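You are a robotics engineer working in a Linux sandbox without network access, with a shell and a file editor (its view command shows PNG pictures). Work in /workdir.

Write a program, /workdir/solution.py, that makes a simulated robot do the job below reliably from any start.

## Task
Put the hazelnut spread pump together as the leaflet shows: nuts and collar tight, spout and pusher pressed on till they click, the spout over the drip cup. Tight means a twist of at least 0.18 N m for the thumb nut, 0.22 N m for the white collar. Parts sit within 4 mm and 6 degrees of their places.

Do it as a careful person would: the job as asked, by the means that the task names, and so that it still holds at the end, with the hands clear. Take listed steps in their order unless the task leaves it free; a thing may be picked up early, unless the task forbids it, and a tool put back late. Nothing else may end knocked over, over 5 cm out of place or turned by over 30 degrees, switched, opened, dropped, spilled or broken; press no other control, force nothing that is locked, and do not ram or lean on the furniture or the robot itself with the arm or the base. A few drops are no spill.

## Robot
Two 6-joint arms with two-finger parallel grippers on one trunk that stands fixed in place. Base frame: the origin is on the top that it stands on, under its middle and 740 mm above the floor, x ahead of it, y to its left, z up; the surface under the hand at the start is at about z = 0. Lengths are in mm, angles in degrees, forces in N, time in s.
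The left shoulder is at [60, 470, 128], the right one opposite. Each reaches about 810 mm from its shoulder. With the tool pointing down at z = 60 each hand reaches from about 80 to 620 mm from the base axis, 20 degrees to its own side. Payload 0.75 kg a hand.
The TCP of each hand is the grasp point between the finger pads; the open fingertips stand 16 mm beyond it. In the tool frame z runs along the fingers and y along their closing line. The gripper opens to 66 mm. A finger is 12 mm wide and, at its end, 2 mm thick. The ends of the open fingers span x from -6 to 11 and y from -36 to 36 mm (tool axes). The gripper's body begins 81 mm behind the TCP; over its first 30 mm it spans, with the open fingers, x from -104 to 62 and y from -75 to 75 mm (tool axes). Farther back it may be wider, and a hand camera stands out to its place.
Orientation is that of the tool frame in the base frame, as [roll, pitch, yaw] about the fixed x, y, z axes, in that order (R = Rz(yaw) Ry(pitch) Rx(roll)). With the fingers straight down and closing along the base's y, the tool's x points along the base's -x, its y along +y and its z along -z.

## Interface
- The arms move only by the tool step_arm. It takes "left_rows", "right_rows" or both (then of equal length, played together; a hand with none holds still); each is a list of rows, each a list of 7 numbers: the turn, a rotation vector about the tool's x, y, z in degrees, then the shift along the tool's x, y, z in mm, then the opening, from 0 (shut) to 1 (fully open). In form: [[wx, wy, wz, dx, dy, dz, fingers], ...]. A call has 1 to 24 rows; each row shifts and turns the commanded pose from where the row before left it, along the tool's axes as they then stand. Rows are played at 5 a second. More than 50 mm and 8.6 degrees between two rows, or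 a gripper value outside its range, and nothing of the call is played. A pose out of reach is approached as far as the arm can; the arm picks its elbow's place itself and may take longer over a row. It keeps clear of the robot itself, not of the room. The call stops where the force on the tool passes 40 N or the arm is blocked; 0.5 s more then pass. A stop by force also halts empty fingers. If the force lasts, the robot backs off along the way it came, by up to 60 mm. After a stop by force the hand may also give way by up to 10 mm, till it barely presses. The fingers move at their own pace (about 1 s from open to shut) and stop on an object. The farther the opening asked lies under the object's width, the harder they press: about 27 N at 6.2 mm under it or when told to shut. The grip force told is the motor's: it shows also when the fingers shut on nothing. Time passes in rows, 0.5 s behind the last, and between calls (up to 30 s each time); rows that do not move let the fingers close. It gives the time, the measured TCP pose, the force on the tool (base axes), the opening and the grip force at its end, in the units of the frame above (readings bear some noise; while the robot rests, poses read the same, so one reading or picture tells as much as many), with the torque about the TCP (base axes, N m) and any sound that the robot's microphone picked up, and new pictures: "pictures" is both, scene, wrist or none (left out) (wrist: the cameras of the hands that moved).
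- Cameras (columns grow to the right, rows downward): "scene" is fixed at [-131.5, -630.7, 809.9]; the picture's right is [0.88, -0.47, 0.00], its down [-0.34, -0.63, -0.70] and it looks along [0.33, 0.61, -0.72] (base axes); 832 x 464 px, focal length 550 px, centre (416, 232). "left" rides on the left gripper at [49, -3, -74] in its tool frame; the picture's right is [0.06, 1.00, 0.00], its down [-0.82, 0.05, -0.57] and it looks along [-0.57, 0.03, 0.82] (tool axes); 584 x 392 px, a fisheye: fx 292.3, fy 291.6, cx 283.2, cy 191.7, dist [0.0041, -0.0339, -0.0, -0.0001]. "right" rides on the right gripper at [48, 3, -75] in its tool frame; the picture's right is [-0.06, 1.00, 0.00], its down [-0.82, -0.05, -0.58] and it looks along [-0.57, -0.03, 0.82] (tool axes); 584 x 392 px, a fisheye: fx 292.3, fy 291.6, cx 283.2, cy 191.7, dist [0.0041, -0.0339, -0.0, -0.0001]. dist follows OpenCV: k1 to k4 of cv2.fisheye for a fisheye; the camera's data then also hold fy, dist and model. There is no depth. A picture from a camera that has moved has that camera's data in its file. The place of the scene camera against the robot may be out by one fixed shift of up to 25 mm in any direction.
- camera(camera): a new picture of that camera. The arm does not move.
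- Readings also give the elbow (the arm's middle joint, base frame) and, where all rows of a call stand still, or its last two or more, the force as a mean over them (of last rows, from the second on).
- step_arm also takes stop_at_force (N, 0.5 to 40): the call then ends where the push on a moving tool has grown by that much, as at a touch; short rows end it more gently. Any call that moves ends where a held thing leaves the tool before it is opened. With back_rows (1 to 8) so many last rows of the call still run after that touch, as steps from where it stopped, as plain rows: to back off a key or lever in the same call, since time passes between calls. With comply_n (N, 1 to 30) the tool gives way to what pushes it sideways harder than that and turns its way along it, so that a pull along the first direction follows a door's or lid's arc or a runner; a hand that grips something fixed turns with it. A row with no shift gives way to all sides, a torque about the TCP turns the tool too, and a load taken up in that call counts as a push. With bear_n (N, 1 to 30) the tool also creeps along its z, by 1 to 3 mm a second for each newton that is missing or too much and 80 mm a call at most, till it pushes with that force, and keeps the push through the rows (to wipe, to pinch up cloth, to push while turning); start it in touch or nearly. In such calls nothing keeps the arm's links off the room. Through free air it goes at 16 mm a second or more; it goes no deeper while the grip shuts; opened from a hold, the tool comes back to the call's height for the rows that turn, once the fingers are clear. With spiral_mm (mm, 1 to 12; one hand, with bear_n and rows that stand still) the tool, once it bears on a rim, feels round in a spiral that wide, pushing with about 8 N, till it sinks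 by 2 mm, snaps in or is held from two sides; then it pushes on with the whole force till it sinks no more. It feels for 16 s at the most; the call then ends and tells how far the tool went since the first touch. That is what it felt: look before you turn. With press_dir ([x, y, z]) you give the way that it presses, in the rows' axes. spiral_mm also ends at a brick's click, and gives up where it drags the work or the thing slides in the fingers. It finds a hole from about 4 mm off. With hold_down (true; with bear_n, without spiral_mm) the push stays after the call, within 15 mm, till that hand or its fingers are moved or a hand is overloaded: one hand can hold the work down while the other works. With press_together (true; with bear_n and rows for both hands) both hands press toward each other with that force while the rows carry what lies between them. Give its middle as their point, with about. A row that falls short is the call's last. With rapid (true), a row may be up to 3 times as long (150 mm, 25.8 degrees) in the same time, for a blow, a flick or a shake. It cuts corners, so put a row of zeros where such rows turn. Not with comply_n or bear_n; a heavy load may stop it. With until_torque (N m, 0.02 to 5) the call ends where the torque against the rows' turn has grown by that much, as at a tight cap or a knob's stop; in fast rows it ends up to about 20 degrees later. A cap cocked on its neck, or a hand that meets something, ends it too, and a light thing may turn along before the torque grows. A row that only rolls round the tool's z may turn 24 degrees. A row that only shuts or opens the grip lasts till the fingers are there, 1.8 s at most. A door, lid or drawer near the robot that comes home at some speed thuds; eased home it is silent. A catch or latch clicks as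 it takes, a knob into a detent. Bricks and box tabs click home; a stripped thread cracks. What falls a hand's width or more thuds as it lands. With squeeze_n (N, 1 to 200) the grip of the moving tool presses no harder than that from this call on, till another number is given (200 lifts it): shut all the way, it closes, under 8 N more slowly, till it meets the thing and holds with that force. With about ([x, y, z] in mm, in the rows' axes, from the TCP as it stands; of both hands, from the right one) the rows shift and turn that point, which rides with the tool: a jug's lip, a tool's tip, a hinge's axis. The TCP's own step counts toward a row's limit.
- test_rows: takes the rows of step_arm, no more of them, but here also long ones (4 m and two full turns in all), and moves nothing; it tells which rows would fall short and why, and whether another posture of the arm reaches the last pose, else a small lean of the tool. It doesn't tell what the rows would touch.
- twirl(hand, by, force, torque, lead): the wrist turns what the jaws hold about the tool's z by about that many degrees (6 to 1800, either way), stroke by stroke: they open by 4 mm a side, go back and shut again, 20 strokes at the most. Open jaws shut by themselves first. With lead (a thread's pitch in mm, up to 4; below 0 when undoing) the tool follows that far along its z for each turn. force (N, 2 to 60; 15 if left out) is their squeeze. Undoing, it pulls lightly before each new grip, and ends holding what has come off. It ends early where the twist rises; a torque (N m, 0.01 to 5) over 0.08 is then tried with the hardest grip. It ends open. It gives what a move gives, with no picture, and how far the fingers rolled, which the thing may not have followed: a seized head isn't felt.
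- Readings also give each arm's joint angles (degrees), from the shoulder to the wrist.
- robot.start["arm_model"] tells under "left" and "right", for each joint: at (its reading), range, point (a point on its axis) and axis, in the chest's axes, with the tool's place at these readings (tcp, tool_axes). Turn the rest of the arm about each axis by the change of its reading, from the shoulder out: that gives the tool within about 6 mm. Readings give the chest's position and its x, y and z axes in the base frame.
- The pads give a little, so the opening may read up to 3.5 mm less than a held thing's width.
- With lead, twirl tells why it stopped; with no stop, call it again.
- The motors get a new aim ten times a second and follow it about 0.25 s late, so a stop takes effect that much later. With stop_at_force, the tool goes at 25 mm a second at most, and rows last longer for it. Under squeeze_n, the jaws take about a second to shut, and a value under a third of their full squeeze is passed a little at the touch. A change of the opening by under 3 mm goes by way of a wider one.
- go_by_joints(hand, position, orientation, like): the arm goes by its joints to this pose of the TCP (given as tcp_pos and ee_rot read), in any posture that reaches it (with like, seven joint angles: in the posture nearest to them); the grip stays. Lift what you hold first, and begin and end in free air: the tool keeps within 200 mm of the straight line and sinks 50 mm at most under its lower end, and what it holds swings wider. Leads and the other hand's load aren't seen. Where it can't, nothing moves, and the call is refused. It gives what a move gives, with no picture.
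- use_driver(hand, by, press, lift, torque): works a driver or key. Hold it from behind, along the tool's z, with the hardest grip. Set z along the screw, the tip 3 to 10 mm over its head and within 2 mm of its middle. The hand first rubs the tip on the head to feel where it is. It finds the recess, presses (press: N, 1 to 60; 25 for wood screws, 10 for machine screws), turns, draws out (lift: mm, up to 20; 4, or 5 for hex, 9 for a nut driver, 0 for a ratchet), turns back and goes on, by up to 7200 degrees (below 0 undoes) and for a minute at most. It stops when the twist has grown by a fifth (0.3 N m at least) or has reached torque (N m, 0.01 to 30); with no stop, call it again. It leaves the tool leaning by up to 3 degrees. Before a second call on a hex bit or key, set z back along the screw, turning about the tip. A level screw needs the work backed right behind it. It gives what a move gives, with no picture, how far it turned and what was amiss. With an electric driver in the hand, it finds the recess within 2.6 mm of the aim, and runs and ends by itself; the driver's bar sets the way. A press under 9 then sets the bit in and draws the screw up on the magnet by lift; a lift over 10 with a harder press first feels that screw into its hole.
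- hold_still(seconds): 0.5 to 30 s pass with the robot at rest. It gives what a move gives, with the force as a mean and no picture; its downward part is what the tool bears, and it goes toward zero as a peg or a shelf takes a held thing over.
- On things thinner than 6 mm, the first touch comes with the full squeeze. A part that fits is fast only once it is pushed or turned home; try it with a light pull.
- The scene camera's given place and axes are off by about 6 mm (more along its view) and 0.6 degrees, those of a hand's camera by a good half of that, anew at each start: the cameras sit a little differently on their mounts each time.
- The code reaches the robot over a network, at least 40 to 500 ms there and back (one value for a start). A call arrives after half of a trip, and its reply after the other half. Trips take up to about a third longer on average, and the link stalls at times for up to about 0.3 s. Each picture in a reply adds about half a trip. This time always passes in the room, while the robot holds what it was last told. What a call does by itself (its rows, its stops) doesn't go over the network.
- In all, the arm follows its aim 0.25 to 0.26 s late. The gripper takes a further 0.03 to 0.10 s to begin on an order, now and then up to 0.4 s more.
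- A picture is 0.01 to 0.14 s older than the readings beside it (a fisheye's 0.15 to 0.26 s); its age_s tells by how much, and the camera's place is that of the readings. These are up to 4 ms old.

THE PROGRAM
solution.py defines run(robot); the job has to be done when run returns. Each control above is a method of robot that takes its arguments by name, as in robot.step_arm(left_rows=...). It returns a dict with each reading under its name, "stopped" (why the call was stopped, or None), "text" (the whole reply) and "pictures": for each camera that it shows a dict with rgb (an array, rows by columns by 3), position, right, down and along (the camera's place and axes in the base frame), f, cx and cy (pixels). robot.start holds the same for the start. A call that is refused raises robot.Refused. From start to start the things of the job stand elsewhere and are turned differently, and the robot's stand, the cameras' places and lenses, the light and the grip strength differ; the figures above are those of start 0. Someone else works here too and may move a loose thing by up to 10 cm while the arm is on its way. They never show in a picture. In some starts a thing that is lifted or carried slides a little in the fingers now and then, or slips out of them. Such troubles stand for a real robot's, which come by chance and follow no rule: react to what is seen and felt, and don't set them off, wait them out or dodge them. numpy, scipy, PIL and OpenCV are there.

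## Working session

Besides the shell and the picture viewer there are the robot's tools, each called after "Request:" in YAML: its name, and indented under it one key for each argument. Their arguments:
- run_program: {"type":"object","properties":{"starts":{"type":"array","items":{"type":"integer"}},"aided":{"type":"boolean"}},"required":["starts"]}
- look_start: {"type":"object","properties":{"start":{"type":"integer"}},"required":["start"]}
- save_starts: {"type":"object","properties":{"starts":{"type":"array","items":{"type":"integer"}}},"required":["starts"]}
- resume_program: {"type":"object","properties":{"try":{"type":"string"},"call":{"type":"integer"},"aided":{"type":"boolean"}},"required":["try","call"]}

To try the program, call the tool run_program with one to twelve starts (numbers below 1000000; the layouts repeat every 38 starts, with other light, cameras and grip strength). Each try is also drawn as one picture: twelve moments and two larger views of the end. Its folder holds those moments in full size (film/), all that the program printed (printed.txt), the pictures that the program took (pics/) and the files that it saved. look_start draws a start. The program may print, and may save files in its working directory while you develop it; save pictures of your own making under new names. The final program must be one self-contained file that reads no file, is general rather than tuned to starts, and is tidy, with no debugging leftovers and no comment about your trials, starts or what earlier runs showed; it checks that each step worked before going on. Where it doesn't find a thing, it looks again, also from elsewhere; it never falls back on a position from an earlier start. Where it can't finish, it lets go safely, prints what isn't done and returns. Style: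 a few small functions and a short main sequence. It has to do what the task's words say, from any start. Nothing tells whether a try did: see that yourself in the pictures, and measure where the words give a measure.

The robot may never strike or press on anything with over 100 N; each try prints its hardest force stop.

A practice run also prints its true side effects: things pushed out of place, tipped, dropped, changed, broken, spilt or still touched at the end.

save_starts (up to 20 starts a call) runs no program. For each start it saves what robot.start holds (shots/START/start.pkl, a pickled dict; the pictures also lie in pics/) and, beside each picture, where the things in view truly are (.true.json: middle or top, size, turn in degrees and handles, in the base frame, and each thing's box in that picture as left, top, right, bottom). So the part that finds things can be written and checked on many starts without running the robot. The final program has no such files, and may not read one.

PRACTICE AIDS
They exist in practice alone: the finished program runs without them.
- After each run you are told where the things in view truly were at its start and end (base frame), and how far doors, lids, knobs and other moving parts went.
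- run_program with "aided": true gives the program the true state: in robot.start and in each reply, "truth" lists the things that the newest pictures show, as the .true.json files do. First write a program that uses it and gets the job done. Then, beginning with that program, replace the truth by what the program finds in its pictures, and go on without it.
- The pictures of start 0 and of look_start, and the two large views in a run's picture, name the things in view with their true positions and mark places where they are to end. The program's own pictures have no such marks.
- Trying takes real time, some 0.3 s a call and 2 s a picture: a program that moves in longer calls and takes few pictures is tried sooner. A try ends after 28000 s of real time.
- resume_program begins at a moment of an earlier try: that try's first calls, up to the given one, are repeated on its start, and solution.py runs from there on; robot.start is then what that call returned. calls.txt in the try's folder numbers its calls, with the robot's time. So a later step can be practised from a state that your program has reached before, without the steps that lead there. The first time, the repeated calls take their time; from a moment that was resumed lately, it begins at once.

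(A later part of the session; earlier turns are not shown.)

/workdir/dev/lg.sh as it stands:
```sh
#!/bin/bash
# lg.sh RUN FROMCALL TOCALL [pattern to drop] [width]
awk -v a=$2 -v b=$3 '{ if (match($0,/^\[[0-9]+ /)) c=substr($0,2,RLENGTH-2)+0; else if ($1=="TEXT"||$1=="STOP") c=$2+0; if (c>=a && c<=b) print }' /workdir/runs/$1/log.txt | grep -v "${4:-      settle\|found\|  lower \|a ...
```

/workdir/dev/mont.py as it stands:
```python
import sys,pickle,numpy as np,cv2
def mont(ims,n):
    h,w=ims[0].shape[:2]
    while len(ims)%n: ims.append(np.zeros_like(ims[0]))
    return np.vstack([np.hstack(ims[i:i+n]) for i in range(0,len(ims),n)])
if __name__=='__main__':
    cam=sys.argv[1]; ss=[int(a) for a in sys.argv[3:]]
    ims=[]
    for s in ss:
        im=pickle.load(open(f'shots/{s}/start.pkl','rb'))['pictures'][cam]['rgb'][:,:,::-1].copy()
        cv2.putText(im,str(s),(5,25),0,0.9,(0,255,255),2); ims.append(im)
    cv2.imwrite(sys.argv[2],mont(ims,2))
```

```bash
cd /workdir; cat src/h_handling.py src/i_job.py
```

```text
# ---------------------------------------------------------------- handling parts

SEARCH = ((0, 3), (1.5, 3), (-1.5, 4), (3, 4), (0, 6))  # offsets toward the camera, and how widely to feel round there


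def take(bench, hand, part, grip):
    """Grips a part where it is and lifts it."""
    hand.opening = min(GRIPS[part.name].width + APPROACH_GAP, WIDEST)
    bench.go_to(hand, raised(part.pose @ grip, 40))
    if hand.pose[2, 0] < -0.45:  # leaning so far, the camera would look over the part
        hand.settle(raised(part.pose @ grip, 30), near=4)
    shot = check_on_table(bench, hand, part)
    part.gripped_as.append(part.pose @ grip)
    hand.settle(part.pose @ grip, near=0.8)
    check_on_table(bench, hand, part, [shot])
    hand.settle(part.pose @ grip, near=2)
    hand.grip(0)
    aside = (inv(grip) @ inv(part.pose) @ hand.pose)[1, 3]
    out = (carry(part.pose, part.hull) - hand.shoulder) * (1, 1, 0)
    clear = shift(*unit(out.mean(0)) * max(FOOT - norm(out, axis=1).min(), 0))
    hand.load, hand.taken_from = part, (clear @ part.pose, part.base)
    part.put(shift(*hand.pose[:3, 1] * aside) @ part.pose, hand)
    if norm(clear[:3, 3]) > 10:  # it reaches under the arm's own foot
        hand.start_anew()
        hand.play(hand.solve(blend(raised(hand.pose, 3), raised(clear @ hand.pose, 5), np.linspace(0, 1, 8)))[0])
    hand.lift(55)
    check_load(bench, hand)


def bring(bench, hand, pose):
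    """Takes the load to a pose in free air and looks how it sits now; gives the picture."""
    bench.go_to(hand, pose @ inv(hand.load.place))
    return check_load(bench, hand)


def tips_of(part):
    """The points of a held part that have to hit their mark, in the tool's frame."""
    return (part.place @ np.array(STUDS if part.name == "cover" else [np.eye(4)]))[:, :3, 3]


def feel_round(hand, radius, off=(0, 0, 0)):
    """Rubs the load round from the wrist, in a spiral out and in again, and turns it to and fro a little."""
    centre, tip, poses = hand.meant(), tips_of(hand.load).mean(0), []
    for share in np.linspace(0, 1, 33)[1:]:
        turned = about(shift(*carry(centre, tip)), turn("z", 1.5 * np.sin(16 * np.pi * share))) @ centre
        poses.append(swung(turned, WRIST_POINT, tip, off + radius * np.sin(np.pi * share) * turn("z", 1000 * share)[:3, 0]))
    hand.play(hand.solve(np.array(poses))[0], still=3)


def descend(hand, target, entry, end):
    """Lowers the load till it bears on something or is past its end; gives its height over the target."""
    part, heights, clicks = hand.load, [np.inf], hand.clicks
    tool, tip = target @ inv(part.place), tips_of(part).mean(0)
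    while (height := part.pose[2, 3] - target[2, 3]) > end - 2.5 and hand.clicks == clicks:
        note("    lower", height, "push", hand.push(), (carry(hand.pose, tips_of(part)) - carry(tool, tips_of(part)))[:, :2].ravel(), as_steps(inv(tool) @ hand.pose)[:3], hand.joints() - hand.goal - hand.bias, things=[part])  # dev
        if not hand.holds():
            raise Trouble(f"the {part.name} has left the fingers")
        if hand.push() > (3 if height > heights[-1] - 1.2 else 6) or sum(h < height + 2 for h in heights) > 7:
            break
        heights.append(height)
        drop = 2.5 if height > entry - 5 or hand.push() > 1.5 else np.clip((height - end) / 2, 2.5, 12)
        hand.nudge(tool, tip, drop, 0.5 * (height > entry + 2))
    return height


def lower(bench, hand, target, entry, end, short):
    """Lowers the load, which enters at one height over the target, till it is little short of its end; it feels for the way in."""
    part, to_camera = hand.load, unit(hand.pose[:3, 0] * (1, 1, 0))
    for count, (aside, radius) in enumerate(SEARCH):
        shifted = shift(*aside * to_camera) @ target
        if outside := part.pose[2, 3] - target[2, 3] > entry - 10:
            if count:
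                hand.lift(15)
                check_load(bench, hand)
            hand.settle(raised(shifted, entry + 5) @ inv(part.place), tips_of(part))
        if descend(hand, shifted, entry, end) < end + short and part.name != "drip cup":  # its height tells too little
            return
        off = (carry(shifted @ inv(part.place), tips_of(part)) - carry(hand.pose, tips_of(part))).mean(0) * (1, 1, 0)
        note("   feel", aside, radius, off)  # dev
        feel_round(hand, radius, off * (outside and norm(off) < 4))
        if descend(hand, shifted, entry, end) < end + short:
            return
        hand.ease()
    raise Trouble(f"the {part.name} does not go in")


def press_home(hand, target):
    """Presses the load down, harder and harder, till it has clicked."""
    part, before = hand.load, np.inf
    tool, tip = target @ inv(part.place), tips_of(part).mean(0)
    for force in (12, 20, 30):
        for _ in range(20):
            height = part.pose[2, 3] - target[2, 3]
            note("    press", height, "push", hand.push(), (carry(hand.pose, tip) - carry(tool, tip))[:2], as_steps(inv(tool) @ hand.pose)[:3], hand.joints() - hand.goal - hand.bias, things=[part])  # dev
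            if hand.clicks or not hand.holds():
                return
            if hand.push() > force or height < -28:
                break
            blocked, before = height > before - 1 and hand.push() > 2, height
            hand.nudge(tool, tip, 0.5 if blocked else 2, 0.4, 2 * blocked)
        feel_round(hand, 2.5)


def let_go(hand):
    hand.load = None
    hand.ease()
    hand.grip(hand.gap() + RELEASE_GAP)
    hand.lift(50)


def set_down(bench, hand, pose, base=None):
    """Puts the load down on the table, or on a thing."""
    part = hand.load
    with contextlib.suppress(Trouble):
        bring(bench, hand, raised(pose, 30))
    if norm((part.pose - pose)[:2, 3]) < 35:
        with contextlib.suppress(Trouble):
            hand.settle(raised(pose, 8) @ inv(part.place), tips_of(part), near=1)
            any(descend(hand, pose, 0, 0) < 2.5 for _ in range(3))
    if norm((part.pose - pose)[:3, 3]) > 20:
        raise Trouble(f"the {part.name} cannot be put down")
    part.put(pose, base)
    let_go(hand)


def ferry(bench, part, move):
    note("== ferry", part.name, move.cost, move.hand.name, move.end[:3, 3], move.end[2, 2], "lean", np.degrees(np.arcsin(-move.grip[2, 0])))  # dev
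    take(bench, move.hand, part, move.grip)
    set_down(bench, move.hand, move.end)


def shut_on(hand, part, squeeze=200):
    hand.grip(0, squeeze)
    if not hand.spans(part):
        raise Trouble(f"the fingers have missed the {part.name}")


def tighten(hand, part, axis):
    """Turns on in small steps, till the twist is well over what is asked for; gives the most twist and the turn."""
    thread, twists = THREADS[part.name], [0]
    shut_on(hand, part)
    while len(twists) < 9 and twists[-1] < 1.7 * thread.tight:
        hand.play([hand.solve(about(axis, turn("z", -thread.step)) @ hand.meant())[0]], still=1)
        twists.append(hand.twist())
    note("  tighten", np.round(twists, 2).tolist(), hand.gap(), hand.reply[hand.name + "_ft_force"], things=[part])  # dev
    return max(twists), thread.step * (len(twists) - 1)


def screw(bench, part):
    """Turns a part down its thread, stroke by stroke, and tightens it: the twist has to show in several grips."""
    hand, middle, (first, last) = bench.choose_stroke(part)
    thread, home, opened = THREADS[part.name], SEATS[part.name], GRIPS[part.name].width + RELEASE_GAP
    lean, twists, meets = np.degrees(np.arccos(min(-middle[2, 2], 1))), [], part.seat[2, 3] <= home
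    note("strokes", hand.name, first, last, lean, hand.solve(bench.housing.pose @ part.seat @ middle))  # dev

    def axis():
        return moved_to(bench.housing.pose @ part.seat, part.pose[:3, 3])

    def roll():
        return as_steps(inv(axis() @ middle) @ hand.meant())[2]

    hand.opening = min(opened, WIDEST)
    bench.go_to(hand, raised(axis() @ middle, 25))
    for count in range(int(500 * (part.seat[2, 3] - home) / thread.pitch / (last - first)) + 14):
        if count % 4 == 0:
            hand.roll(-roll(), still=3)
            measure_pump(bench, [hand.look()])
        begin = -SWING if meets else first if count else 0
        hand.roll(begin - roll(), still=2)
        if meets:
            start = axis() @ turn("z", SWING) @ middle
            hand.play(hand.arc(hand.goal, hand.solve(moved_to(start, hand.meant()[:3, 3]))[0]))
            hand.settle(start, near=0.9)
            twist, turned = tighten(hand, part, axis())
            if meets := twist > 0.5 * thread.tight:
                twists.append(twist)
            if sum(t > thread.tight * max(1.1, 1.6 - 0.08 * len(twists)) for t in twists) > 1 + lean / 12:
                let_go(hand)
                return check_seat(bench, hand, part)
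        else:
            hand.settle(axis() @ middle @ turn("z", begin), near=1.1)
            shut_on(hand, part, thread.squeeze if lean < 7 else 12)
            to_go = 360 * (part.seat[2, 3] - home) / thread.pitch
            stopped = not hand.roll(last - begin, 24 if count and to_go > last - begin + 100 else 10, until_torque=0.12)
            turned = (roll() - begin) * (1 - lean / 200)
            meets = to_go - turned < 400 * stopped
            note("  stroke", count, turned, stopped, meets, hand.twist(), (hand.pose - axis() @ middle)[:3, 3], hand.gap(), things=[part])  # dev
        part.place = part.seat = raised(part.seat, max(-thread.pitch * turned / 360, home - part.seat[2, 3]))
        hand.grip(opened)
        if norm((hand.pose - axis() @ middle)[:2, 3]) > 4:
            hand.lift(25)
    raise Trouble(f"the {part.name} does not get tight")


def point_spout(bench, top):
    """Turns the pump's top part, and the spout with it, till the spout points over the middle of the drip cup."""
    for _ in range(3):
        _, hand, grip, _ = bench.choose_grip(top, top.pose, bench.housing.pose @ top.seat, 25)
        if hand is None or abs(off := spout_angle(bench, view_pump(bench, hand, top.pose @ grip))) < 2:
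            return
        hand.opening = GRIPS[top.name].width + APPROACH_GAP
        bench.go_to(hand, raised(top.pose @ grip, 25))
        hand.settle(top.pose @ grip, near=0.8)
        shut_on(hand, top)
        hand.play([hand.solve(about(top.pose, turn("z", -off)) @ hand.meant())[0]], still=3)
        let_go(hand)
# ---------------------------------------------------------------- the job

Step = collections.namedtuple("Step", "name onto spot entry end short", defaults=[3.5])
Thread = collections.namedtuple("Thread", "pitch tight squeeze step")
SEATS = {"drip cup": 7, "liner": 13.5, "cover": 107, "thumb nut": 113, "barrel": 23, "ball": 30, "spring": 32, "piston": 99.5,
         "collar": 121, "portion ring": 149, "spout": 177.5, "pusher": 203}
THREADS = {"thumb nut": Thread(1, 0.18, 200, 5), "collar": Thread(2.7, 0.22, 16, 2.5)}
CLICKING = ("spout", "pusher")
STEPS = [Step("drip cup", "housing", (0, -102), 2, 0, 8), Step("liner", "housing", (0, 0), 69, 0, 7), Step("cover", "housing", (0, 0), 20, 0),
         Step("thumb nut", "housing", (72, 0), 14, 6), Step("thumb nut", "housing", (-72, 0), 14, 6),
         Step("barrel", "cover", (0, 0), 108, 0, 7), Step("ball", "barrel", (0, 0), 116, 119), Step("spring", "barrel", (0, 0), 113, 68),
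         Step("piston", "barrel", (0, 0), 45.5, 0), Step("collar", "piston", (0, 0), 47, 5.5), Step("portion ring", "piston", (0, 0), 42.5, 0),
         Step("spout", "piston", (0, 0), 16, 0, 12), Step("pusher", "spout", (0, 0), 12, 0, 8)]


def target_of(bench, step, seat):
    """The seat in the pump, shifted with the top of the part that it goes onto."""
    onto, pose = bench.named(step.onto)[0], bench.housing.pose @ seat
    if onto is bench.housing:
        return pose
    top = (0, 0, onto.hull[:, 2].max())
    return shift(*(carry(onto.pose, top) - carry(bench.housing.pose @ onto.seat, top))[:2]) @ pose


def way_in(bench, step):
    """The pose in which a step's part is let go, and from how high it comes down to it."""
    return bench.housing.pose @ shift(*step.spot, SEATS[step.name] + step.end), max(step.entry - step.end, 0) + 20


def choose_move(bench, step, part):
    """The best Move of a part to its seat; one that lies and has like ends may go in either way up."""
    poses = [part.pose]
    if part.name in ("spring", "portion ring") and part.lies():
        poses.append(part.pose @ about(shift(*part.middle), turn("y", 180)))
    move, pose = min(((bench.choose_grip(part, pose, *way_in(bench, step)), pose) for pose in poses), key=lambda m: m[0].cost)
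    part.put(pose, part.base)
    return move


def fetch(bench, step, part):
    """Takes a part in a grip that also suits its seat, if need be by way of the table; gives the seat as turned for that grip."""
    if part.lies() and choose_move(bench, step, part).cost > HARD and bench.choose_ferry(part, *way_in(bench, step)).cost > HARD:
        if (detour := bench.choose_relaying(part)).hand:
            ferry(bench, part, detour)
    move = choose_move(bench, step, part)
    if move.cost > AWKWARD and part.name != "ball" and (detour := bench.choose_ferry(part, *way_in(bench, step))).cost < move.cost:
        ferry(bench, part, detour)
        move = choose_move(bench, step, part)
    if move.hand is None:
        part.miss()
        raise Trouble(f"no hand can take the {part.name} to its place")
    note("==", step.name, move.cost, move.hand.name, move.hand.solve(part.pose @ move.grip), move.hand.solve(move.end @ move.grip), "lean", np.degrees(np.arcsin(-move.grip[2, 0])))  # dev
    seat = raised(inv(bench.housing.pose) @ move.end, -step.end)
    view_pump(bench, move.hand, raised(move.end, step.entry - step.end) @ move.grip)
    take(bench, move.hand, part, move.grip)
    return seat


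def insert(bench, step, part, seat):
    """Brings the held part into its seat and lets it go there."""
    hand, housing = part.base, bench.housing
    shot = bring(bench, hand, raised(target_of(bench, step, seat), step.entry + 18))
    before = housing.pose  # dev
    fit([shot], bench.scene, [(housing, housing.pose @ shift(z=100), AS_BEFORE)], passes=(2.5, 1.5, 1))
    merit = match(housing, [shot], bench.scene, trust=30)
    note("  over", merit, as_steps(inv(before) @ housing.pose), shot=shot, things=[t for t in bench.scene if t.rides_on(housing)] + [part])  # dev
    if merit < SEEN:
        raise Trouble("the pump is not where it was")
    target, hand.clicks = target_of(bench, step, seat), 0
    if part.name in CLICKING:
        lower(bench, hand, target, step.entry, step.end, step.short)
        with contextlib.suppress(Trouble):
            press_home(hand, target)
        if not hand.clicks:
            raise Trouble(f"the {part.name} does not click")
    else:
        for _ in range(3):
            lower(bench, hand, target, step.entry, step.end, step.short)
            check_load(bench, hand)
            if part.pose[2, 3] - target[2, 3] < step.end + step.short + 1.5:
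                break
        else:
            raise Trouble(f"the {part.name} slides in the fingers")
    part.base, part.place = housing, raised(seat, step.end * (part.name in THREADS))
    part.seat = part.place
    let_go(hand)
    check_seat(bench, hand, part)


def clear_hands(bench):
    """Puts back what the hands hold, and takes them out of the way."""
    for hand in bench.hands:
        if hand.holds():
            hand.lift(40)
            set_down(bench, hand, *hand.taken_from)
        elif hand.opening == 0:
            if hand.load:
                hand.load.put(NOWHERE)
            let_go(hand)
    for hand in bench.hands:
        bench.park(hand)


def do_step(bench, step):
    """Does a step of the leaflet, as far as it is not done; after trouble it first looks over the table."""
    if bench.troubled:
        clear_hands(bench)
        find_things(bench, look_over_table(bench))
    loose = [t for t in bench.named(step.name) if t.base is not bench.housing]
    part = next((t for t in bench.named(step.name) if t not in loose and np.allclose(t.seat[:2, 3], step.spot)), None)
    if part is None:
        part = min(loose, key=lambda t: choose_move(bench, step, t).cost) if len(loose) > 1 else loose[0]
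        insert(bench, step, part, fetch(bench, step, part))
    if part.name in THREADS:
        screw(bench, part)
    if part.name in CLICKING:
        point_spout(bench, part)


def persist(work, bench, *details):
    """Does some work, trying again after trouble; tells whether it got done."""
    for attempt in range(ATTEMPTS):
        bench.troubled = attempt > 0
        try:
            work(bench, *details)
            return True
        except (Trouble, bench.robot.Refused) as trouble:
            print(f"Trouble: {trouble}")
            note("TROUBLE", trouble)  # dev
    return False


ATTEMPTS = 5


def run(robot):
    bench, to_do = Bench(robot), STEPS
    if persist(survey, bench):
        to_do = list(itertools.dropwhile(lambda step: persist(do_step, bench, step), STEPS))
        persist(clear_hands, bench)
    print("Not done: " + ", ".join(step.name for step in to_do) if to_do else "The pump is put together.")
```

Request:
run_program:
  starts: [173,0,2,5,11]
  aided: true

```text
start 173: the program ran to its end; ended at 769 s after 404 calls; force stops 0; side effects: sp tray is still touched; picture: runs/038_start173/film.png
truly, at the start (base frame, mm): pump housing middle [270.0, 86.0, 64.0], turned -83.0 degrees; yellow liner middle [8.0, 251.0, 47.0], turned 156.0 degrees; pump cover middle [385.0, 318.0, 12.0], turned 22.0 degrees; white barrel middle [460.0, -250.0, 61.0], turned -3.0 degrees; valve ball middle [373.0, -296.0, 35.0], turned -95.0 degrees; return spring middle [160.0, -122.0, 35.0], turned 89.0 degrees; blue piston middle [473.0, -34.0, 46.0], turned 72.0 degrees; red portion ring middle [137.0, -181.0, 8.0], turned -10.0 degrees; drip cup middle [187.0, 538.0, 9.0], turned 173.0 degrees; thumb nut middle [143.0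, 219.0, 8.0], turned -120.0 degrees; thumb nut middle [415.0, 436.0, 8.0], turned -73.0 degrees; white collar middle [486.0, 40.0, 14.0], turned 57.0 degrees; steel spout middle [278.0, -140.0, 18.0], turned -168.0 degrees; brown pusher middle [257.0, -249.0, 11.0], turned 74.0 degrees; draining block middle [381.0, -203.0, 14.0], turned -95.0 degrees; pump leaflet middle [621.0, 313.0, 133.0], turned -86.0 degrees
truly, at the end (base frame, mm): pump housing middle [269.0, 86.0, 64.0], turned -84.0 degrees; yellow liner middle [8.0, 251.0, 47.0], turned 156.0 degrees; pump cover middle [385.0, 318.0, 12.0], turned 22.0 degrees; white barrel middle [460.0, -250.0, 61.0], turned -3.0 degrees; valve ball middle [373.0, -296.0, 35.0], turned -95.0 degrees; return spring middle [160.0, -122.0, 35.0], turned 89.0 degrees; blue piston middle [473.0, -34.0, 46.0], turned 72.0 degrees; red portion ring middle [137.0, -181.0, 8.0], turned -10.0 degrees; drip cup middle [201.0, 83.0, 41.0], turned -85.0 degrees; thumb nut middle [143.0, 219.0, 8.0], turned -120.0 degrees; thumb nut middle [415.0, 436.0, 8.0], turned -73.0 degrees; white collar middle [486.0, 40.0, 14.0], turned 57.0 degrees; steel spout middle [278.0, -140.0, 18.0], turned -168.0 degrees; brown pusher middle [257.0, -249.0, 11.0], turned 74.0 degrees; draining block middle [381.0, -203.0, 14.0], turned -95.0 degrees
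-32/s15(2):36 -32/s14(0):23 -32/s14(-2):3 24/s15(2):4 40/s17(2):3 40/s16(0):3 40/-2:none 
 (0, 3)r3:16/0 (0, 3)r5:16/0 (0, -3)r3:19/3 (0, -3)r5:18/5 (3, 0)r3:20/4 (3, 0)r5:16/0 (-3, 0)r3:16/0 (-3, 0)r5:17/1

start 0: the program ran to its end; ended at 650 s after 456 calls; force stops 0; side effects: sp tray is still touched; picture: runs/038_start0/film.png
truly, at the start (base frame, mm): pump housing middle [352.0, 30.0, 64.0], turned -84.0 degrees; yellow liner middle [389.0, 216.0, 47.0], turned 101.0 degrees; pump cover middle [110.0, 141.0, 12.0], turned 17.0 degrees; white barrel middle [154.0, 4.0, 61.0], turned -124.0 degrees; valve ball middle [326.0, -314.0, 35.0], turned -96.0 degrees; return spring middle [254.0, -417.0, 35.0], turned 163.0 degrees; blue piston middle [153.0, -173.0, 46.0], turned 83.0 degrees; red portion ring middle [-21.0, -202.0, 8.0], turned -115.0 degrees; drip cup middle [341.0, 355.0, 9.0], turned 121.0 degrees; thumb nut middle [211.0, 311.0, 8.0], turned -92.0 degrees; thumb nut middle [125.0, 263.0, 8.0], turned -43.0 degrees; white collar middle [159.0, -344.0, 14.0], turned 118.0 degrees; steel spout middle [531.0, -95.0, 18.0], turned 166.0 degrees; brown pusher middle [165.0, -243.0, 11.0], turned -156.0 degrees; draining block middle [336.0, -221.0, 14.0], turned -96.0 degrees; pump leaflet middle [589.0, 315.0, 133.0], turned -90.0 degrees
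truly, at the end (base frame, mm): pump housing middle [352.0, 31.0, 64.0], turned -85.0 degrees; yellow liner middle [389.0, 216.0, 47.0], turned 101.0 degrees; pump cover middle [110.0, 141.0, 12.0], turned 17.0 degrees; white barrel middle [154.0, 4.0, 61.0], turned -124.0 degrees; valve ball middle [326.0, -314.0, 35.0], turned -96.0 degrees; return spring middle [254.0, -417.0, 35.0], turned 163.0 degrees; blue piston middle [153.0, -173.0, 46.0], turned 83.0 degrees; red portion ring middle [-21.0, -202.0, 8.0], turned -115.0 degrees; drip cup middle [284.0, 27.0, 39.0], turned 94.0 degrees; thumb nut middle [211.0, 311.0, 8.0], turned -92.0 degrees; thumb nut middle [125.0, 263.0, 8.0], turned -43.0 degrees; white collar middle [159.0, -344.0, 14.0], turned 118.0 degrees; steel spout middle [531.0, -95.0, 18.0], turned 166.0 degrees; brown pusher middle [165.0, -243.0, 11.0], turned -156.0 degrees; draining block middle [336.0, -221.0, 14.0], turned -96.0 degrees; pump leaflet middle [589.0, 315.0, 133.0], turned -90.0 degrees
32/s19(2):4 32/s16(0):4 32/s16(-2):5 16/s15(2):2 16/s13(0):3 16/-2:none -32/e20(2):2 -32/e20(0):1 -32/e19(-2):2 
 (0, 3)r3:19/2 (0, 3)r5:19/2 (0, -3)r3:16/0 (0, -3)r5:16/0 (3, 0)r3:17/1 (3, 0)r5:16/0 (-3, 0)r3:18/3 (-3, 0)r5:16/0

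start 2: the program ran to its end; ended at 145 s after 70 calls; force stops 0; side effects: none; picture: runs/038_start2/film.png
truly, at the start (base frame, mm): pump housing middle [324.0, 15.0, 64.0], turned -89.0 degrees; yellow liner middle [444.0, 211.0, 47.0], turned -85.0 degrees; pump cover middle [99.0, 187.0, 12.0], turned -159.0 degrees; white barrel middle [494.0, -301.0, 61.0], turned -43.0 degrees; valve ball middle [496.0, -195.0, 35.0], turned -108.0 degrees; return spring middle [187.0, 21.0, 35.0], turned -159.0 degrees; blue piston middle [419.0, -170.0, 46.0], turned 146.0 degrees; red portion ring middle [299.0, -410.0, 8.0], turned 76.0 degrees; drip cup middle [410.0, 448.0, 9.0], turned 134.0 degrees; thumb nut middle [351.0, 168.0, 8.0], turned -176.0 degrees; thumb nut middle [170.0, 343.0, 8.0], turned 153.0 degrees; white collar middle [366.0, -389.0, 14.0], turned -174.0 degrees; steel spout middle [170.0, -233.0, 18.0], turned -160.0 degrees; brown pusher middle [257.0, -252.0, 11.0], turned 177.0 degrees; draining block middle [525.0, -107.0, 14.0], turned -108.0 degrees; pump leaflet middle [636.0, 352.0, 133.0], turned -89.0 degrees
truly, at the end (base frame, mm): pump housing middle [324.0, 15.0, 64.0], turned -89.0 degrees; yellow liner middle [444.0, 211.0, 47.0], turned -85.0 degrees; pump cover middle [99.0, 187.0, 12.0], turned -159.0 degrees; white barrel middle [494.0, -301.0, 61.0], turned -43.0 degrees; valve ball middle [496.0, -195.0, 35.0], turned -108.0 degrees; return spring middle [187.0, 21.0, 35.0], turned -159.0 degrees; blue piston middle [419.0, -170.0, 46.0], turned 146.0 degrees; red portion ring middle [299.0, -410.0, 8.0], turned 76.0 degrees; drip cup middle [367.0, 366.0, 9.0], turned 127.0 degrees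; thumb nut middle [351.0, 168.0, 8.0], turned -176.0 degrees; thumb nut middle [170.0, 343.0, 8.0], turned 153.0 degrees; white collar middle [366.0, -389.0, 14.0], turned -174.0 degrees; steel spout middle [170.0, -233.0, 18.0], turned -160.0 degrees; brown pusher middle [257.0, -252.0, 11.0], turned 177.0 degrees; pump leaflet middle [636.0, 352.0, 133.0], turned -89.0 degrees
-24/2:none 
 ,part);h=part.base
  File "/workdir/src/i_job.py", line 51, in fetch
    raise Trouble(f"no hand can take the {part.name} to its place")
<run_path>.Trouble: no hand can take the drip cup to its place

start 5: the program ran to its end; ended at 732 s after 458 calls; force stops 0; side effects: sp tray is still touched; picture: runs/038_start5/film.png
truly, at the start (base frame, mm): pump housing middle [207.0, 4.0, 64.0], turned -73.0 degrees; yellow liner middle [447.0, 271.0, 47.0], turned 171.0 degrees; pump cover middle [97.0, 232.0, 12.0], turned -171.0 degrees; white barrel middle [295.0, -205.0, 61.0], turned -18.0 degrees; valve ball middle [394.0, -297.0, 35.0], turned -93.0 degrees; return spring middle [170.0, -288.0, 35.0], turned -127.0 degrees; blue piston middle [429.0, -442.0, 46.0], turned 9.0 degrees; red portion ring middle [326.0, -273.0, 8.0], turned 11.0 degrees; drip cup middle [403.0, 432.0, 9.0], turned 87.0 degrees; thumb nut middle [252.0, 278.0, 8.0], turned -44.0 degrees; thumb nut middle [455.0, 127.0, 8.0], turned 68.0 degrees; white collar middle [515.0, -3.0, 14.0], turned -148.0 degrees; steel spout middle [547.0, -279.0, 18.0], turned 34.0 degrees; brown pusher middle [274.0, -424.0, 11.0], turned 125.0 degrees; draining block middle [399.0, -204.0, 14.0], turned -93.0 degrees; pump leaflet middle [639.0, 315.0, 133.0], turned -90.0 degrees
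truly, at the end (base frame, mm): pump housing middle [207.0, 4.0, 64.0], turned -73.0 degrees; yellow liner middle [447.0, 271.0, 47.0], turned 171.0 degrees; pump cover middle [97.0, 232.0, 12.0], turned -171.0 degrees; white barrel middle [295.0, -205.0, 61.0], turned -18.0 degrees; valve ball middle [394.0, -297.0, 35.0], turned -93.0 degrees; return spring middle [170.0, -288.0, 35.0], turned -127.0 degrees; blue piston middle [429.0, -442.0, 46.0], turned 9.0 degrees; red portion ring middle [326.0, -273.0, 8.0], turned 11.0 degrees; drip cup middle [145.0, -9.0, 34.0], turned -73.0 degrees; thumb nut middle [252.0, 278.0, 8.0], turned -44.0 degrees; thumb nut middle [455.0, 127.0, 8.0], turned 68.0 degrees; white collar middle [515.0, -3.0, 14.0], turned -148.0 degrees; steel spout middle [547.0, -279.0, 18.0], turned 34.0 degrees; brown pusher middle [274.0, -424.0, 11.0], turned 125.0 degrees; draining block middle [399.0, -204.0, 14.0], turned -93.0 degrees
32/s18(2):3 32/s15(0):3 32/-2:none 40/s16(2):4 40/s15(0):3 40/-2:none -32/e16(2):2 -32/e16(0):2 -32/s14(-2):2 
 (0, 3)r3:18/5 (0, 3)r5:18/5 (0, -3)r3:17/2 (0, -3)r5:17/1 (3, 0)r3:16/0 (3, 0)r5:16/0 (-3, 0)r3:16/0 (-3, 0)r5:16/0

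start 11: the program ran to its end; ended at 740 s after 412 calls; force stops 0; side effects: none; picture: runs/038_start11/film.png
truly, at the start (base frame, mm): pump housing middle [325.0, -11.0, 64.0], turned -175.0 degrees; yellow liner middle [501.0, 56.0, 47.0], turned -9.0 degrees; pump cover middle [253.0, 272.0, 12.0], turned -171.0 degrees; white barrel middle [558.0, -275.0, 61.0], turned 23.0 degrees; valve ball middle [445.0, -373.0, 35.0], turned -90.0 degrees; return spring middle [514.0, -134.0, 35.0], turned -153.0 degrees; blue piston middle [284.0, -449.0, 46.0], turned 104.0 degrees; red portion ring middle [470.0, -81.0, 8.0], turned 178.0 degrees; drip cup middle [469.0, 184.0, 9.0], turned -175.0 degrees; thumb nut middle [298.0, 439.0, 8.0], turned -105.0 degrees; thumb nut middle [409.0, 279.0, 8.0], turned 71.0 degrees; white collar middle [324.0, -363.0, 14.0], turned 17.0 degrees; steel spout middle [165.0, -150.0, 18.0], turned 20.0 degrees; brown pusher middle [324.0, -276.0, 11.0], turned -62.0 degrees; draining block middle [445.0, -280.0, 14.0], turned -90.0 degrees
truly, at the end (base frame, mm): pump housing middle [325.0, -11.0, 64.0], turned -175.0 degrees; yellow liner middle [501.0, 56.0, 47.0], turned -9.0 degrees; pump cover middle [253.0, 272.0, 12.0], turned -171.0 degrees; white barrel middle [558.0, -275.0, 61.0], turned 23.0 degrees; valve ball middle [445.0, -373.0, 35.0], turned -90.0 degrees; return spring middle [514.0, -134.0, 35.0], turned -153.0 degrees; blue piston middle [284.0, -449.0, 46.0], turned 104.0 degrees; red portion ring middle [470.0, -81.0, 8.0], turned 178.0 degrees; drip cup middle [322.0, 48.0, 20.0], turned -177.0 degrees; thumb nut middle [298.0, 439.0, 8.0], turned -105.0 degrees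; thumb nut middle [409.0, 279.0, 8.0], turned 71.0 degrees; white collar middle [324.0, -363.0, 14.0], turned 17.0 degrees; steel spout middle [165.0, -150.0, 18.0], turned 20.0 degrees; brown pusher middle [324.0, -276.0, 11.0], turned -62.0 degrees; draining block middle [445.0, -280.0, 14.0], turned -90.0 degrees; pump leaflet middle [685.0, 266.0, 133.0], turned -89.0 degrees
40/e17(2):3 40/e16(0):3 40/-2:none 16/e14(2):2 16/e14(0):2 16/-2:none -32/e19(2):4 -32/e15(0):3 -32/e17(-2):4 
 (0, 3)r3:19/2 (0, 3)r5:17/1 (0, -3)r3:16/1 (0, -3)r5:16/0 (3, 0)r3:16/0 (3, 0)r5:16/0 ^^^
  File "/workdir/src/e_hand.py", line 94, in send
    raise Trouble(why)
<run_path>.Trouble: stopped in row 8 (left hand): the held thing left the tool; the commanded pose is now the measured one
```

```bash
cd /workdir; cat src/g_looking.py
```

```text
# ---------------------------------------------------------------- keeping track of things

SURVEY = np.array([REST, (20, -5, 75, -10, 90, -90), (25, 5, 65, -20, 120, -110), (45, -10, 80, -15, 100, -110),
                   (65, 5, 70, -30, 95, -110), (72, -10, 80, -20, 110, -55), (80, -20, 90, 0, 115, 20), (50, 5, 65, 20, 115, 40),
                   (15, 10, 60, 30, 120, 60), (30, -10, 85, 25, 115, 25), (40, -20, 90, 0, 110, -45), (20, -10, 80, 5, 120, -45),
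                   (15, -20, 90, -5, 115, -20)])
LARGE = ["housing", "leaflet", "liner", "block", "cover", "barrel", "collar", "drip cup", "pusher"]
SMALL = ["portion ring", "thumb nut", "thumb nut", "piston", "spout", "spring"]
BALL_REST = shift(93, 0, 27)
AS_HELD, SLIPPED = (0.5, 0.5, 1, 0.25, 0.5, 0.25), (2, 4, 3, 3, 0.8, 3)
SLIPS = as_pose(np.transpose(grid([0], np.arange(-9, 9.1, 3), [0], np.arange(-5, 5.1), [0], np.arange(-5, 8.1))))
IN_VIEW, AS_BEFORE = (0.25, 0.25, 1, 3, 3, 1.5), (0.05, 0.05, 0.1, 0.4, 0.4, 0.3)
PLAY = collections.defaultdict(lambda: (0.5, 0.5, 0.01, 0.6, 0.6, 0.7), {
    "drip cup": (1, 1, 2, 1.5, 1.5, 1), "cover": (0.15, 0.15, 0.4, 0.6, 0.6, 0.3), "barrel": (0.2, 0.2, 0.01, 0.6, 0.6, 0.5),
    "piston": (2.5, 2.5, 0.01, 1, 1, 1.5), "spout": (2, 2, 4, 1, 1, 1.5), "pusher": (2, 2, 0.01, 1, 1, 1.5)})
SEEN = 0.27


def look_over_table(bench):
    """Pictures of the whole table, by one empty hand after the other; each time from somewhat other places."""
    shots, aside = [], np.sin(2.2 * bench.surveys) * np.array([6, 0, 0, 0, 0, -20])
    bench.surveys += 1
    for hand in [hand for hand in bench.hands if not hand.load]:
        hand.opening = WIDEST
        for joints in SURVEY + aside:
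            hand.play(hand.arc(hand.goal, joints), still=3)
            shots.append(hand.look())
        hand.play(hand.arc(hand.goal, REST), still=0)
    return shots


def find_things(bench, shots):
    """Finds all things on the table that these pictures do not show in their known places."""
    things = [thing for thing in bench.scene if thing.name != "stand"]
    for thing in things:
        if thing.base is None and thing.place is not NOWHERE and refit(thing, best_views(shots, thing.centre(), 7), bench.scene, 8) < 0.35:
            thing.put(NOWHERE)
    plan = Plan(shots, [thing for thing in things if thing.pose[2, 3] > -100])
    bench.table = bench.table or plan.table()
    for thing in [thing for thing in things if thing.place is NOWHERE]:
        merit = find(thing, plan, bench.scene, bench.table)
        note("found", thing.name, merit, thing.pose[:3, 3], thing.pose[2, 2], things=[thing])  # dev
        if thing.name == "ball" and merit < 0.2:
            thing.base, thing.place = bench.named("block")[0], BALL_REST


def survey(bench):
    """Calibrates the arms and finds all things."""
    for hand in bench.hands:
        hand.play(np.vstack([hand.arc(hand.goal, drawn_in := np.r_[hand.goal[0], REST[1:]]), hand.arc(drawn_in, REST)]))
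        hand.fix_aim()
    shots = look_over_table(bench)
    for hand in bench.hands:
        sight_camera(hand, [shot for shot in shots if shot.arm is hand])
    calibrate(bench.hands, shots)
    for hand in bench.hands:
        hand.table_tint = table_tint([shot for shot in shots if shot.arm is hand])
    large = [Thing(name, NOWHERE) for name in LARGE]
    bench.table, bench.scene = None, [Thing("stand", np.eye(4))] + large
    find_things(bench, shots)
    recalibrate(bench.hands, shots, bench.scene, [t for t in large if t.name != "leaflet" and t.place is not NOWHERE])
    bench.scene += [Thing(name, NOWHERE) for name in SMALL]
    find_things(bench, shots)
    bench.scene.append(ball := Thing("ball", BALL_REST))
    ball.base = bench.named("block")[0]


def check_on_table(bench, hand, part, earlier=()):
    """Finds a part anew close to where it was, and waits till it keeps still; gives the picture."""
    thing = part.base or part
    expected = thing.place
    for _ in range(5):
        before, shot = thing.centre(), hand.look()
        refit(thing, [*earlier, shot], bench.scene, 3 if earlier else 8, UNDER_HAND)
        seen = match(thing, [shot], bench.scene) > (0.6 * SEEN if earlier else SEEN)
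        note("  on table", match(thing, [shot], bench.scene), thing.centre() - before, shot=shot, things=[part])  # dev
        if seen and norm(thing.centre() - before) < 4:
            return shot
        if not seen and not earlier:
            break
        hand.call("hold_still", seconds=1)
        earlier = ()
    thing.put(expected)
    thing.miss()
    raise Trouble(f"the {part.name} is not where it was")


def check_load(bench, hand):
    """Finds how the load sits in the fingers: as before, unless another pose fits better by enough. Gives the picture."""
    part, shot, pivot, before, fits = hand.load, hand.look(), hand.pose @ GRIP_POINT, hand.load.place, []
    for spread, slips in ((AS_HELD, None), (SLIPPED, None), (SLIPPED, SLIPS)):
        part.place = before
        if slips is not None:
            slide(part, [shot], bench.scene, about(pivot, slips))
        fit([shot], bench.scene, [(part, pivot, spread)], passes=(2, 1.5, 1) if spread is AS_HELD else (4, 2.5, 1.5, 1))
        change = as_steps(about(shift(*-pivot[:3, 3]), part.pose @ inv(hand.pose @ before)))
        change[5] = max(change[5], -0.25 * change[5])  # sliding down is the likeliest
        doubt = 0.045 * (spread is SLIPPED) + norm(change) * (0.03 if part.name in ("drip cup", "ball", "spring") else 0.014)
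        fits.append((match(part, [shot], bench.scene), doubt, part.place))
    merit, _, part.place = max(fits, key=lambda f: f[0] - f[1])
    note("  load", np.array([f[0] for f in fits]).round(2).tolist(), hand.gap(), "kept" if part.place is fits[0][2] else "SLIP", as_steps(inv(GRIP_POINT) @ part.place @ inv(before) @ GRIP_POINT), shot=shot, things=[part])  # dev
    if not hand.holds() or merit < 0.15:
        raise Trouble(f"the {part.name} does not sit in the fingers")
    return shot


def measure_pump(bench, shots):
    """Finds the pump, and each part within its play, as these shots have it: so the arm's remaining errors drop out."""
    housing, parts, before = bench.housing, [t for t in bench.scene if t.base is bench.housing], bench.housing.pose
    housing.lay_down()
    for part in parts:
        part.place = part.seat
    slide(housing, shots, bench.scene, sideways(7))
    pivots = [(part, part.pose @ shift(z=110 * (part.name == "barrel")), PLAY[part.name]) for part in parts]
    fit(shots, bench.scene, [(housing, housing.pose @ shift(z=100), IN_VIEW)] + pivots, CAMERA_SLACK)
    merit = match(housing, shots, bench.scene)
    for shot in shots: note("  pump", merit, as_steps(inv(before) @ housing.pose), shot=shot, things=[housing] + parts, parts=True)  # dev
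    if merit < SEEN:
        housing.put(before)
        raise Trouble("the pump is not where it was")
    return shots


def view_pump(bench, hand, tool):
    """Measures the pump with the empty hand, from either side of a tool pose over it; gives the pictures."""
    spot = np.minimum(tool[:3, 3], (np.inf, np.inf, 100))
    for height, dip in sorted(itertools.product(range(25, 200, 20), range(0, 61, 15)), key=sum):
        dipped = tool @ about(shift(*WRIST_POINT), turn("y", dip))
        views = np.array([hand.rise(dipped @ shift(y=y), height)[-1] for y in (0, 35, -35)])
        _, down, along = carry(inv(hand.tool(views[0]) @ hand.mount()), spot)
        if down > -0.5 * along and bench.clearance(hand, views, WIDEST).min() > 15:
            break
    else:
        raise Trouble("the hand finds no view of the pump")
    note("view", height, dip)  # dev
    hand.opening, shots = WIDEST, []
    bench.go_to(hand, hand.tool(views[0]))
    for joints in views[1:]:
        hand.play(hand.arc(hand.goal, joints), still=3)
        shots.append(hand.look())
    return measure_pump(bench, shots)


def spout_angle(bench, shots):
    """How far the spout is turned from its place, by shots in which the pump has been measured."""
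    spout, = bench.named("spout")
    spout.place = spout.seat
    slide(spout, shots, bench.scene, about(spout.pose, turn("z", np.arange(-25, 25, 0.5))))
    fit(shots, bench.scene, [(spout, spout.pose, PLAY["spout"])])
    note("  spout", heading(spout.place), match(spout, shots, bench.scene), shot=shots[0], things=[spout])  # dev
    return heading(spout.place)


def check_seat(bench, hand, part):
    """Looks whether a part sits in the pump: from where the hand is and, in doubt, from elsewhere."""
    with contextlib.suppress(Trouble):
        if match(part, measure_pump(bench, [hand.look()]), bench.scene) > SEEN or part.name in ("ball", "spring"):
            return
    if match(part, view_pump(bench, hand, raised(hand.pose, -50)), bench.scene, trust=30) < SEEN:
        part.put(NOWHERE)
        raise Trouble(f"the {part.name} is not in its place")
```

```bash
cd /workdir/dev; ./lg.sh 038_start173 1 70 "settle " 200; cat notes.py | head -30
```

```text
[58 109] found housing 0.36 [305.7 87.5 0.] 1.0 | mine-true [-1.1 -2.8 -0.5] t0.0/0
[58 109] found leaflet 0.38 [622.5 307.8 0.8] 1.0 
[58 109] found liner 0.4 [8.1 249.1 -0.] 1.0 | mine-true [0.1 -1.9 -0.5] t0.0/0
[58 109] found block 0.61 [382.4 -203.4 0.] 1.0 | mine-true [1.4 -0.4 0.] t0.0/0
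[58 109] found cover 0.38 [384.1 316.7 0.] 1.0 | mine-true [-0.9 -1.3 -0.5] t0.0/0
[58 109] found barrel 0.49 [461.5 -250.7 -0.] 1.0 | mine-true [1.5 -0.7 -0.] t0.0/0
[58 109] found collar 0.52 [486.9 38.8 0.] 1.0 | mine-true [1. -1.2 0.] t0.0/0
[58 109] found drip cup 0.37 [186. 537.6 0.] 1.0 | mine-true [-1. -0.4 -0.1] t0.0/0
[58 109] found pusher 0.54 [258.7 -249.4 0.] 1.0 | mine-true [1.7 -0.4 -0.5] t0.0/0
[58 109] found portion ring 0.54 [136.6 -181.9 -0.] 1.0 | mine-true [-0.3 -0.9 -0.1] t0.0/0
[58 109] found thumb nut 0.67 [141.5 218.4 -0.] 1.0 | mine-true [-1.5 -0.6 -0.] t0.0/0
[58 109] found thumb nut 0.6 [413.5 434.7 0.] 1.0 | mine-true [-1.5 -1.3 0.] t0.0/0
[58 109] found piston 0.35 [472. -35.2 0.] 1.0 | mine-true [-1. -1.2 -0.2] t0.0/0
[58 109] found spout 0.45 [287.3 -188.6 -0.] 1.0 | mine-true [0.3 -2.8 0.5] t0.0/0
[58 109] found spring 0.47 [158.9 -122.5 -0.5] 1.0 | mine-true [-1.1 -0.5 -0.5] t0.0/0
[62 143] <1> on table 0.54 [1.5 1. 0.3] | mine-true [1.5 0.1 0.2] t0.0/0
[65 149] settled 3 0.26 -0.22 [-0.1 -0.3 0.]
[66 149] <2> on table 0.52 [0.1 0. -0.] | mine-true [1.6 0.2 0.2] t0.0/0
[66 149] settled 0 0.23 -0.21 [-0.1 -0.3 -0.1]
[69 153] <3> load [0.23, 0.23, 0.24] 3.5 kept [0. -0. -0.4 -0. -0.4 -0.] | mine-true [-5.2 -5.2 7.7] t2.2/36
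import sys,cv2,numpy as np,glob
from mont import mont
# notes.py ZOOM RUN:k,k RUN:k ...   (F in front of RUN: whole picture)
z=float(sys.argv[1]);ims=[]
for a in sys.argv[2:]:
    run,ks=a.split(':');full=run[0]=='F';run=run.lstrip('F');run=run.replace('_','_start')
    for k in eval('list(np.r_['+ks.replace('-',':')+'])'):
        im=cv2.imread(f'/workdir/runs/{run}/n{k:03d}.jpg')
        if im is None: continue
        im=cv2.resize(im,(int(600*z*1.33),int(664*z*.81)),interpolation=cv2.INTER_AREA) if full else cv2.resize(im[120:,284:884],None,fx=z,fy=z,interpolation=cv2.INTER_AREA)
        cv2.putText(im,f"{run.split('start')[1]}:{k}",(5,22),0,.7,(0,255,255),2);ims.append(im)
h,w=max(i.shape[0] for i in ims),max(i.shape[1] for i in ims)
ims=[np.pad(i,((0,h-i.shape[0]),(0,w-i.shape[1]),(0,0))) for i in ims]
cv2.imwrite('/tmp/a.png',mont(ims,min(len(ims),1850//w)))
```

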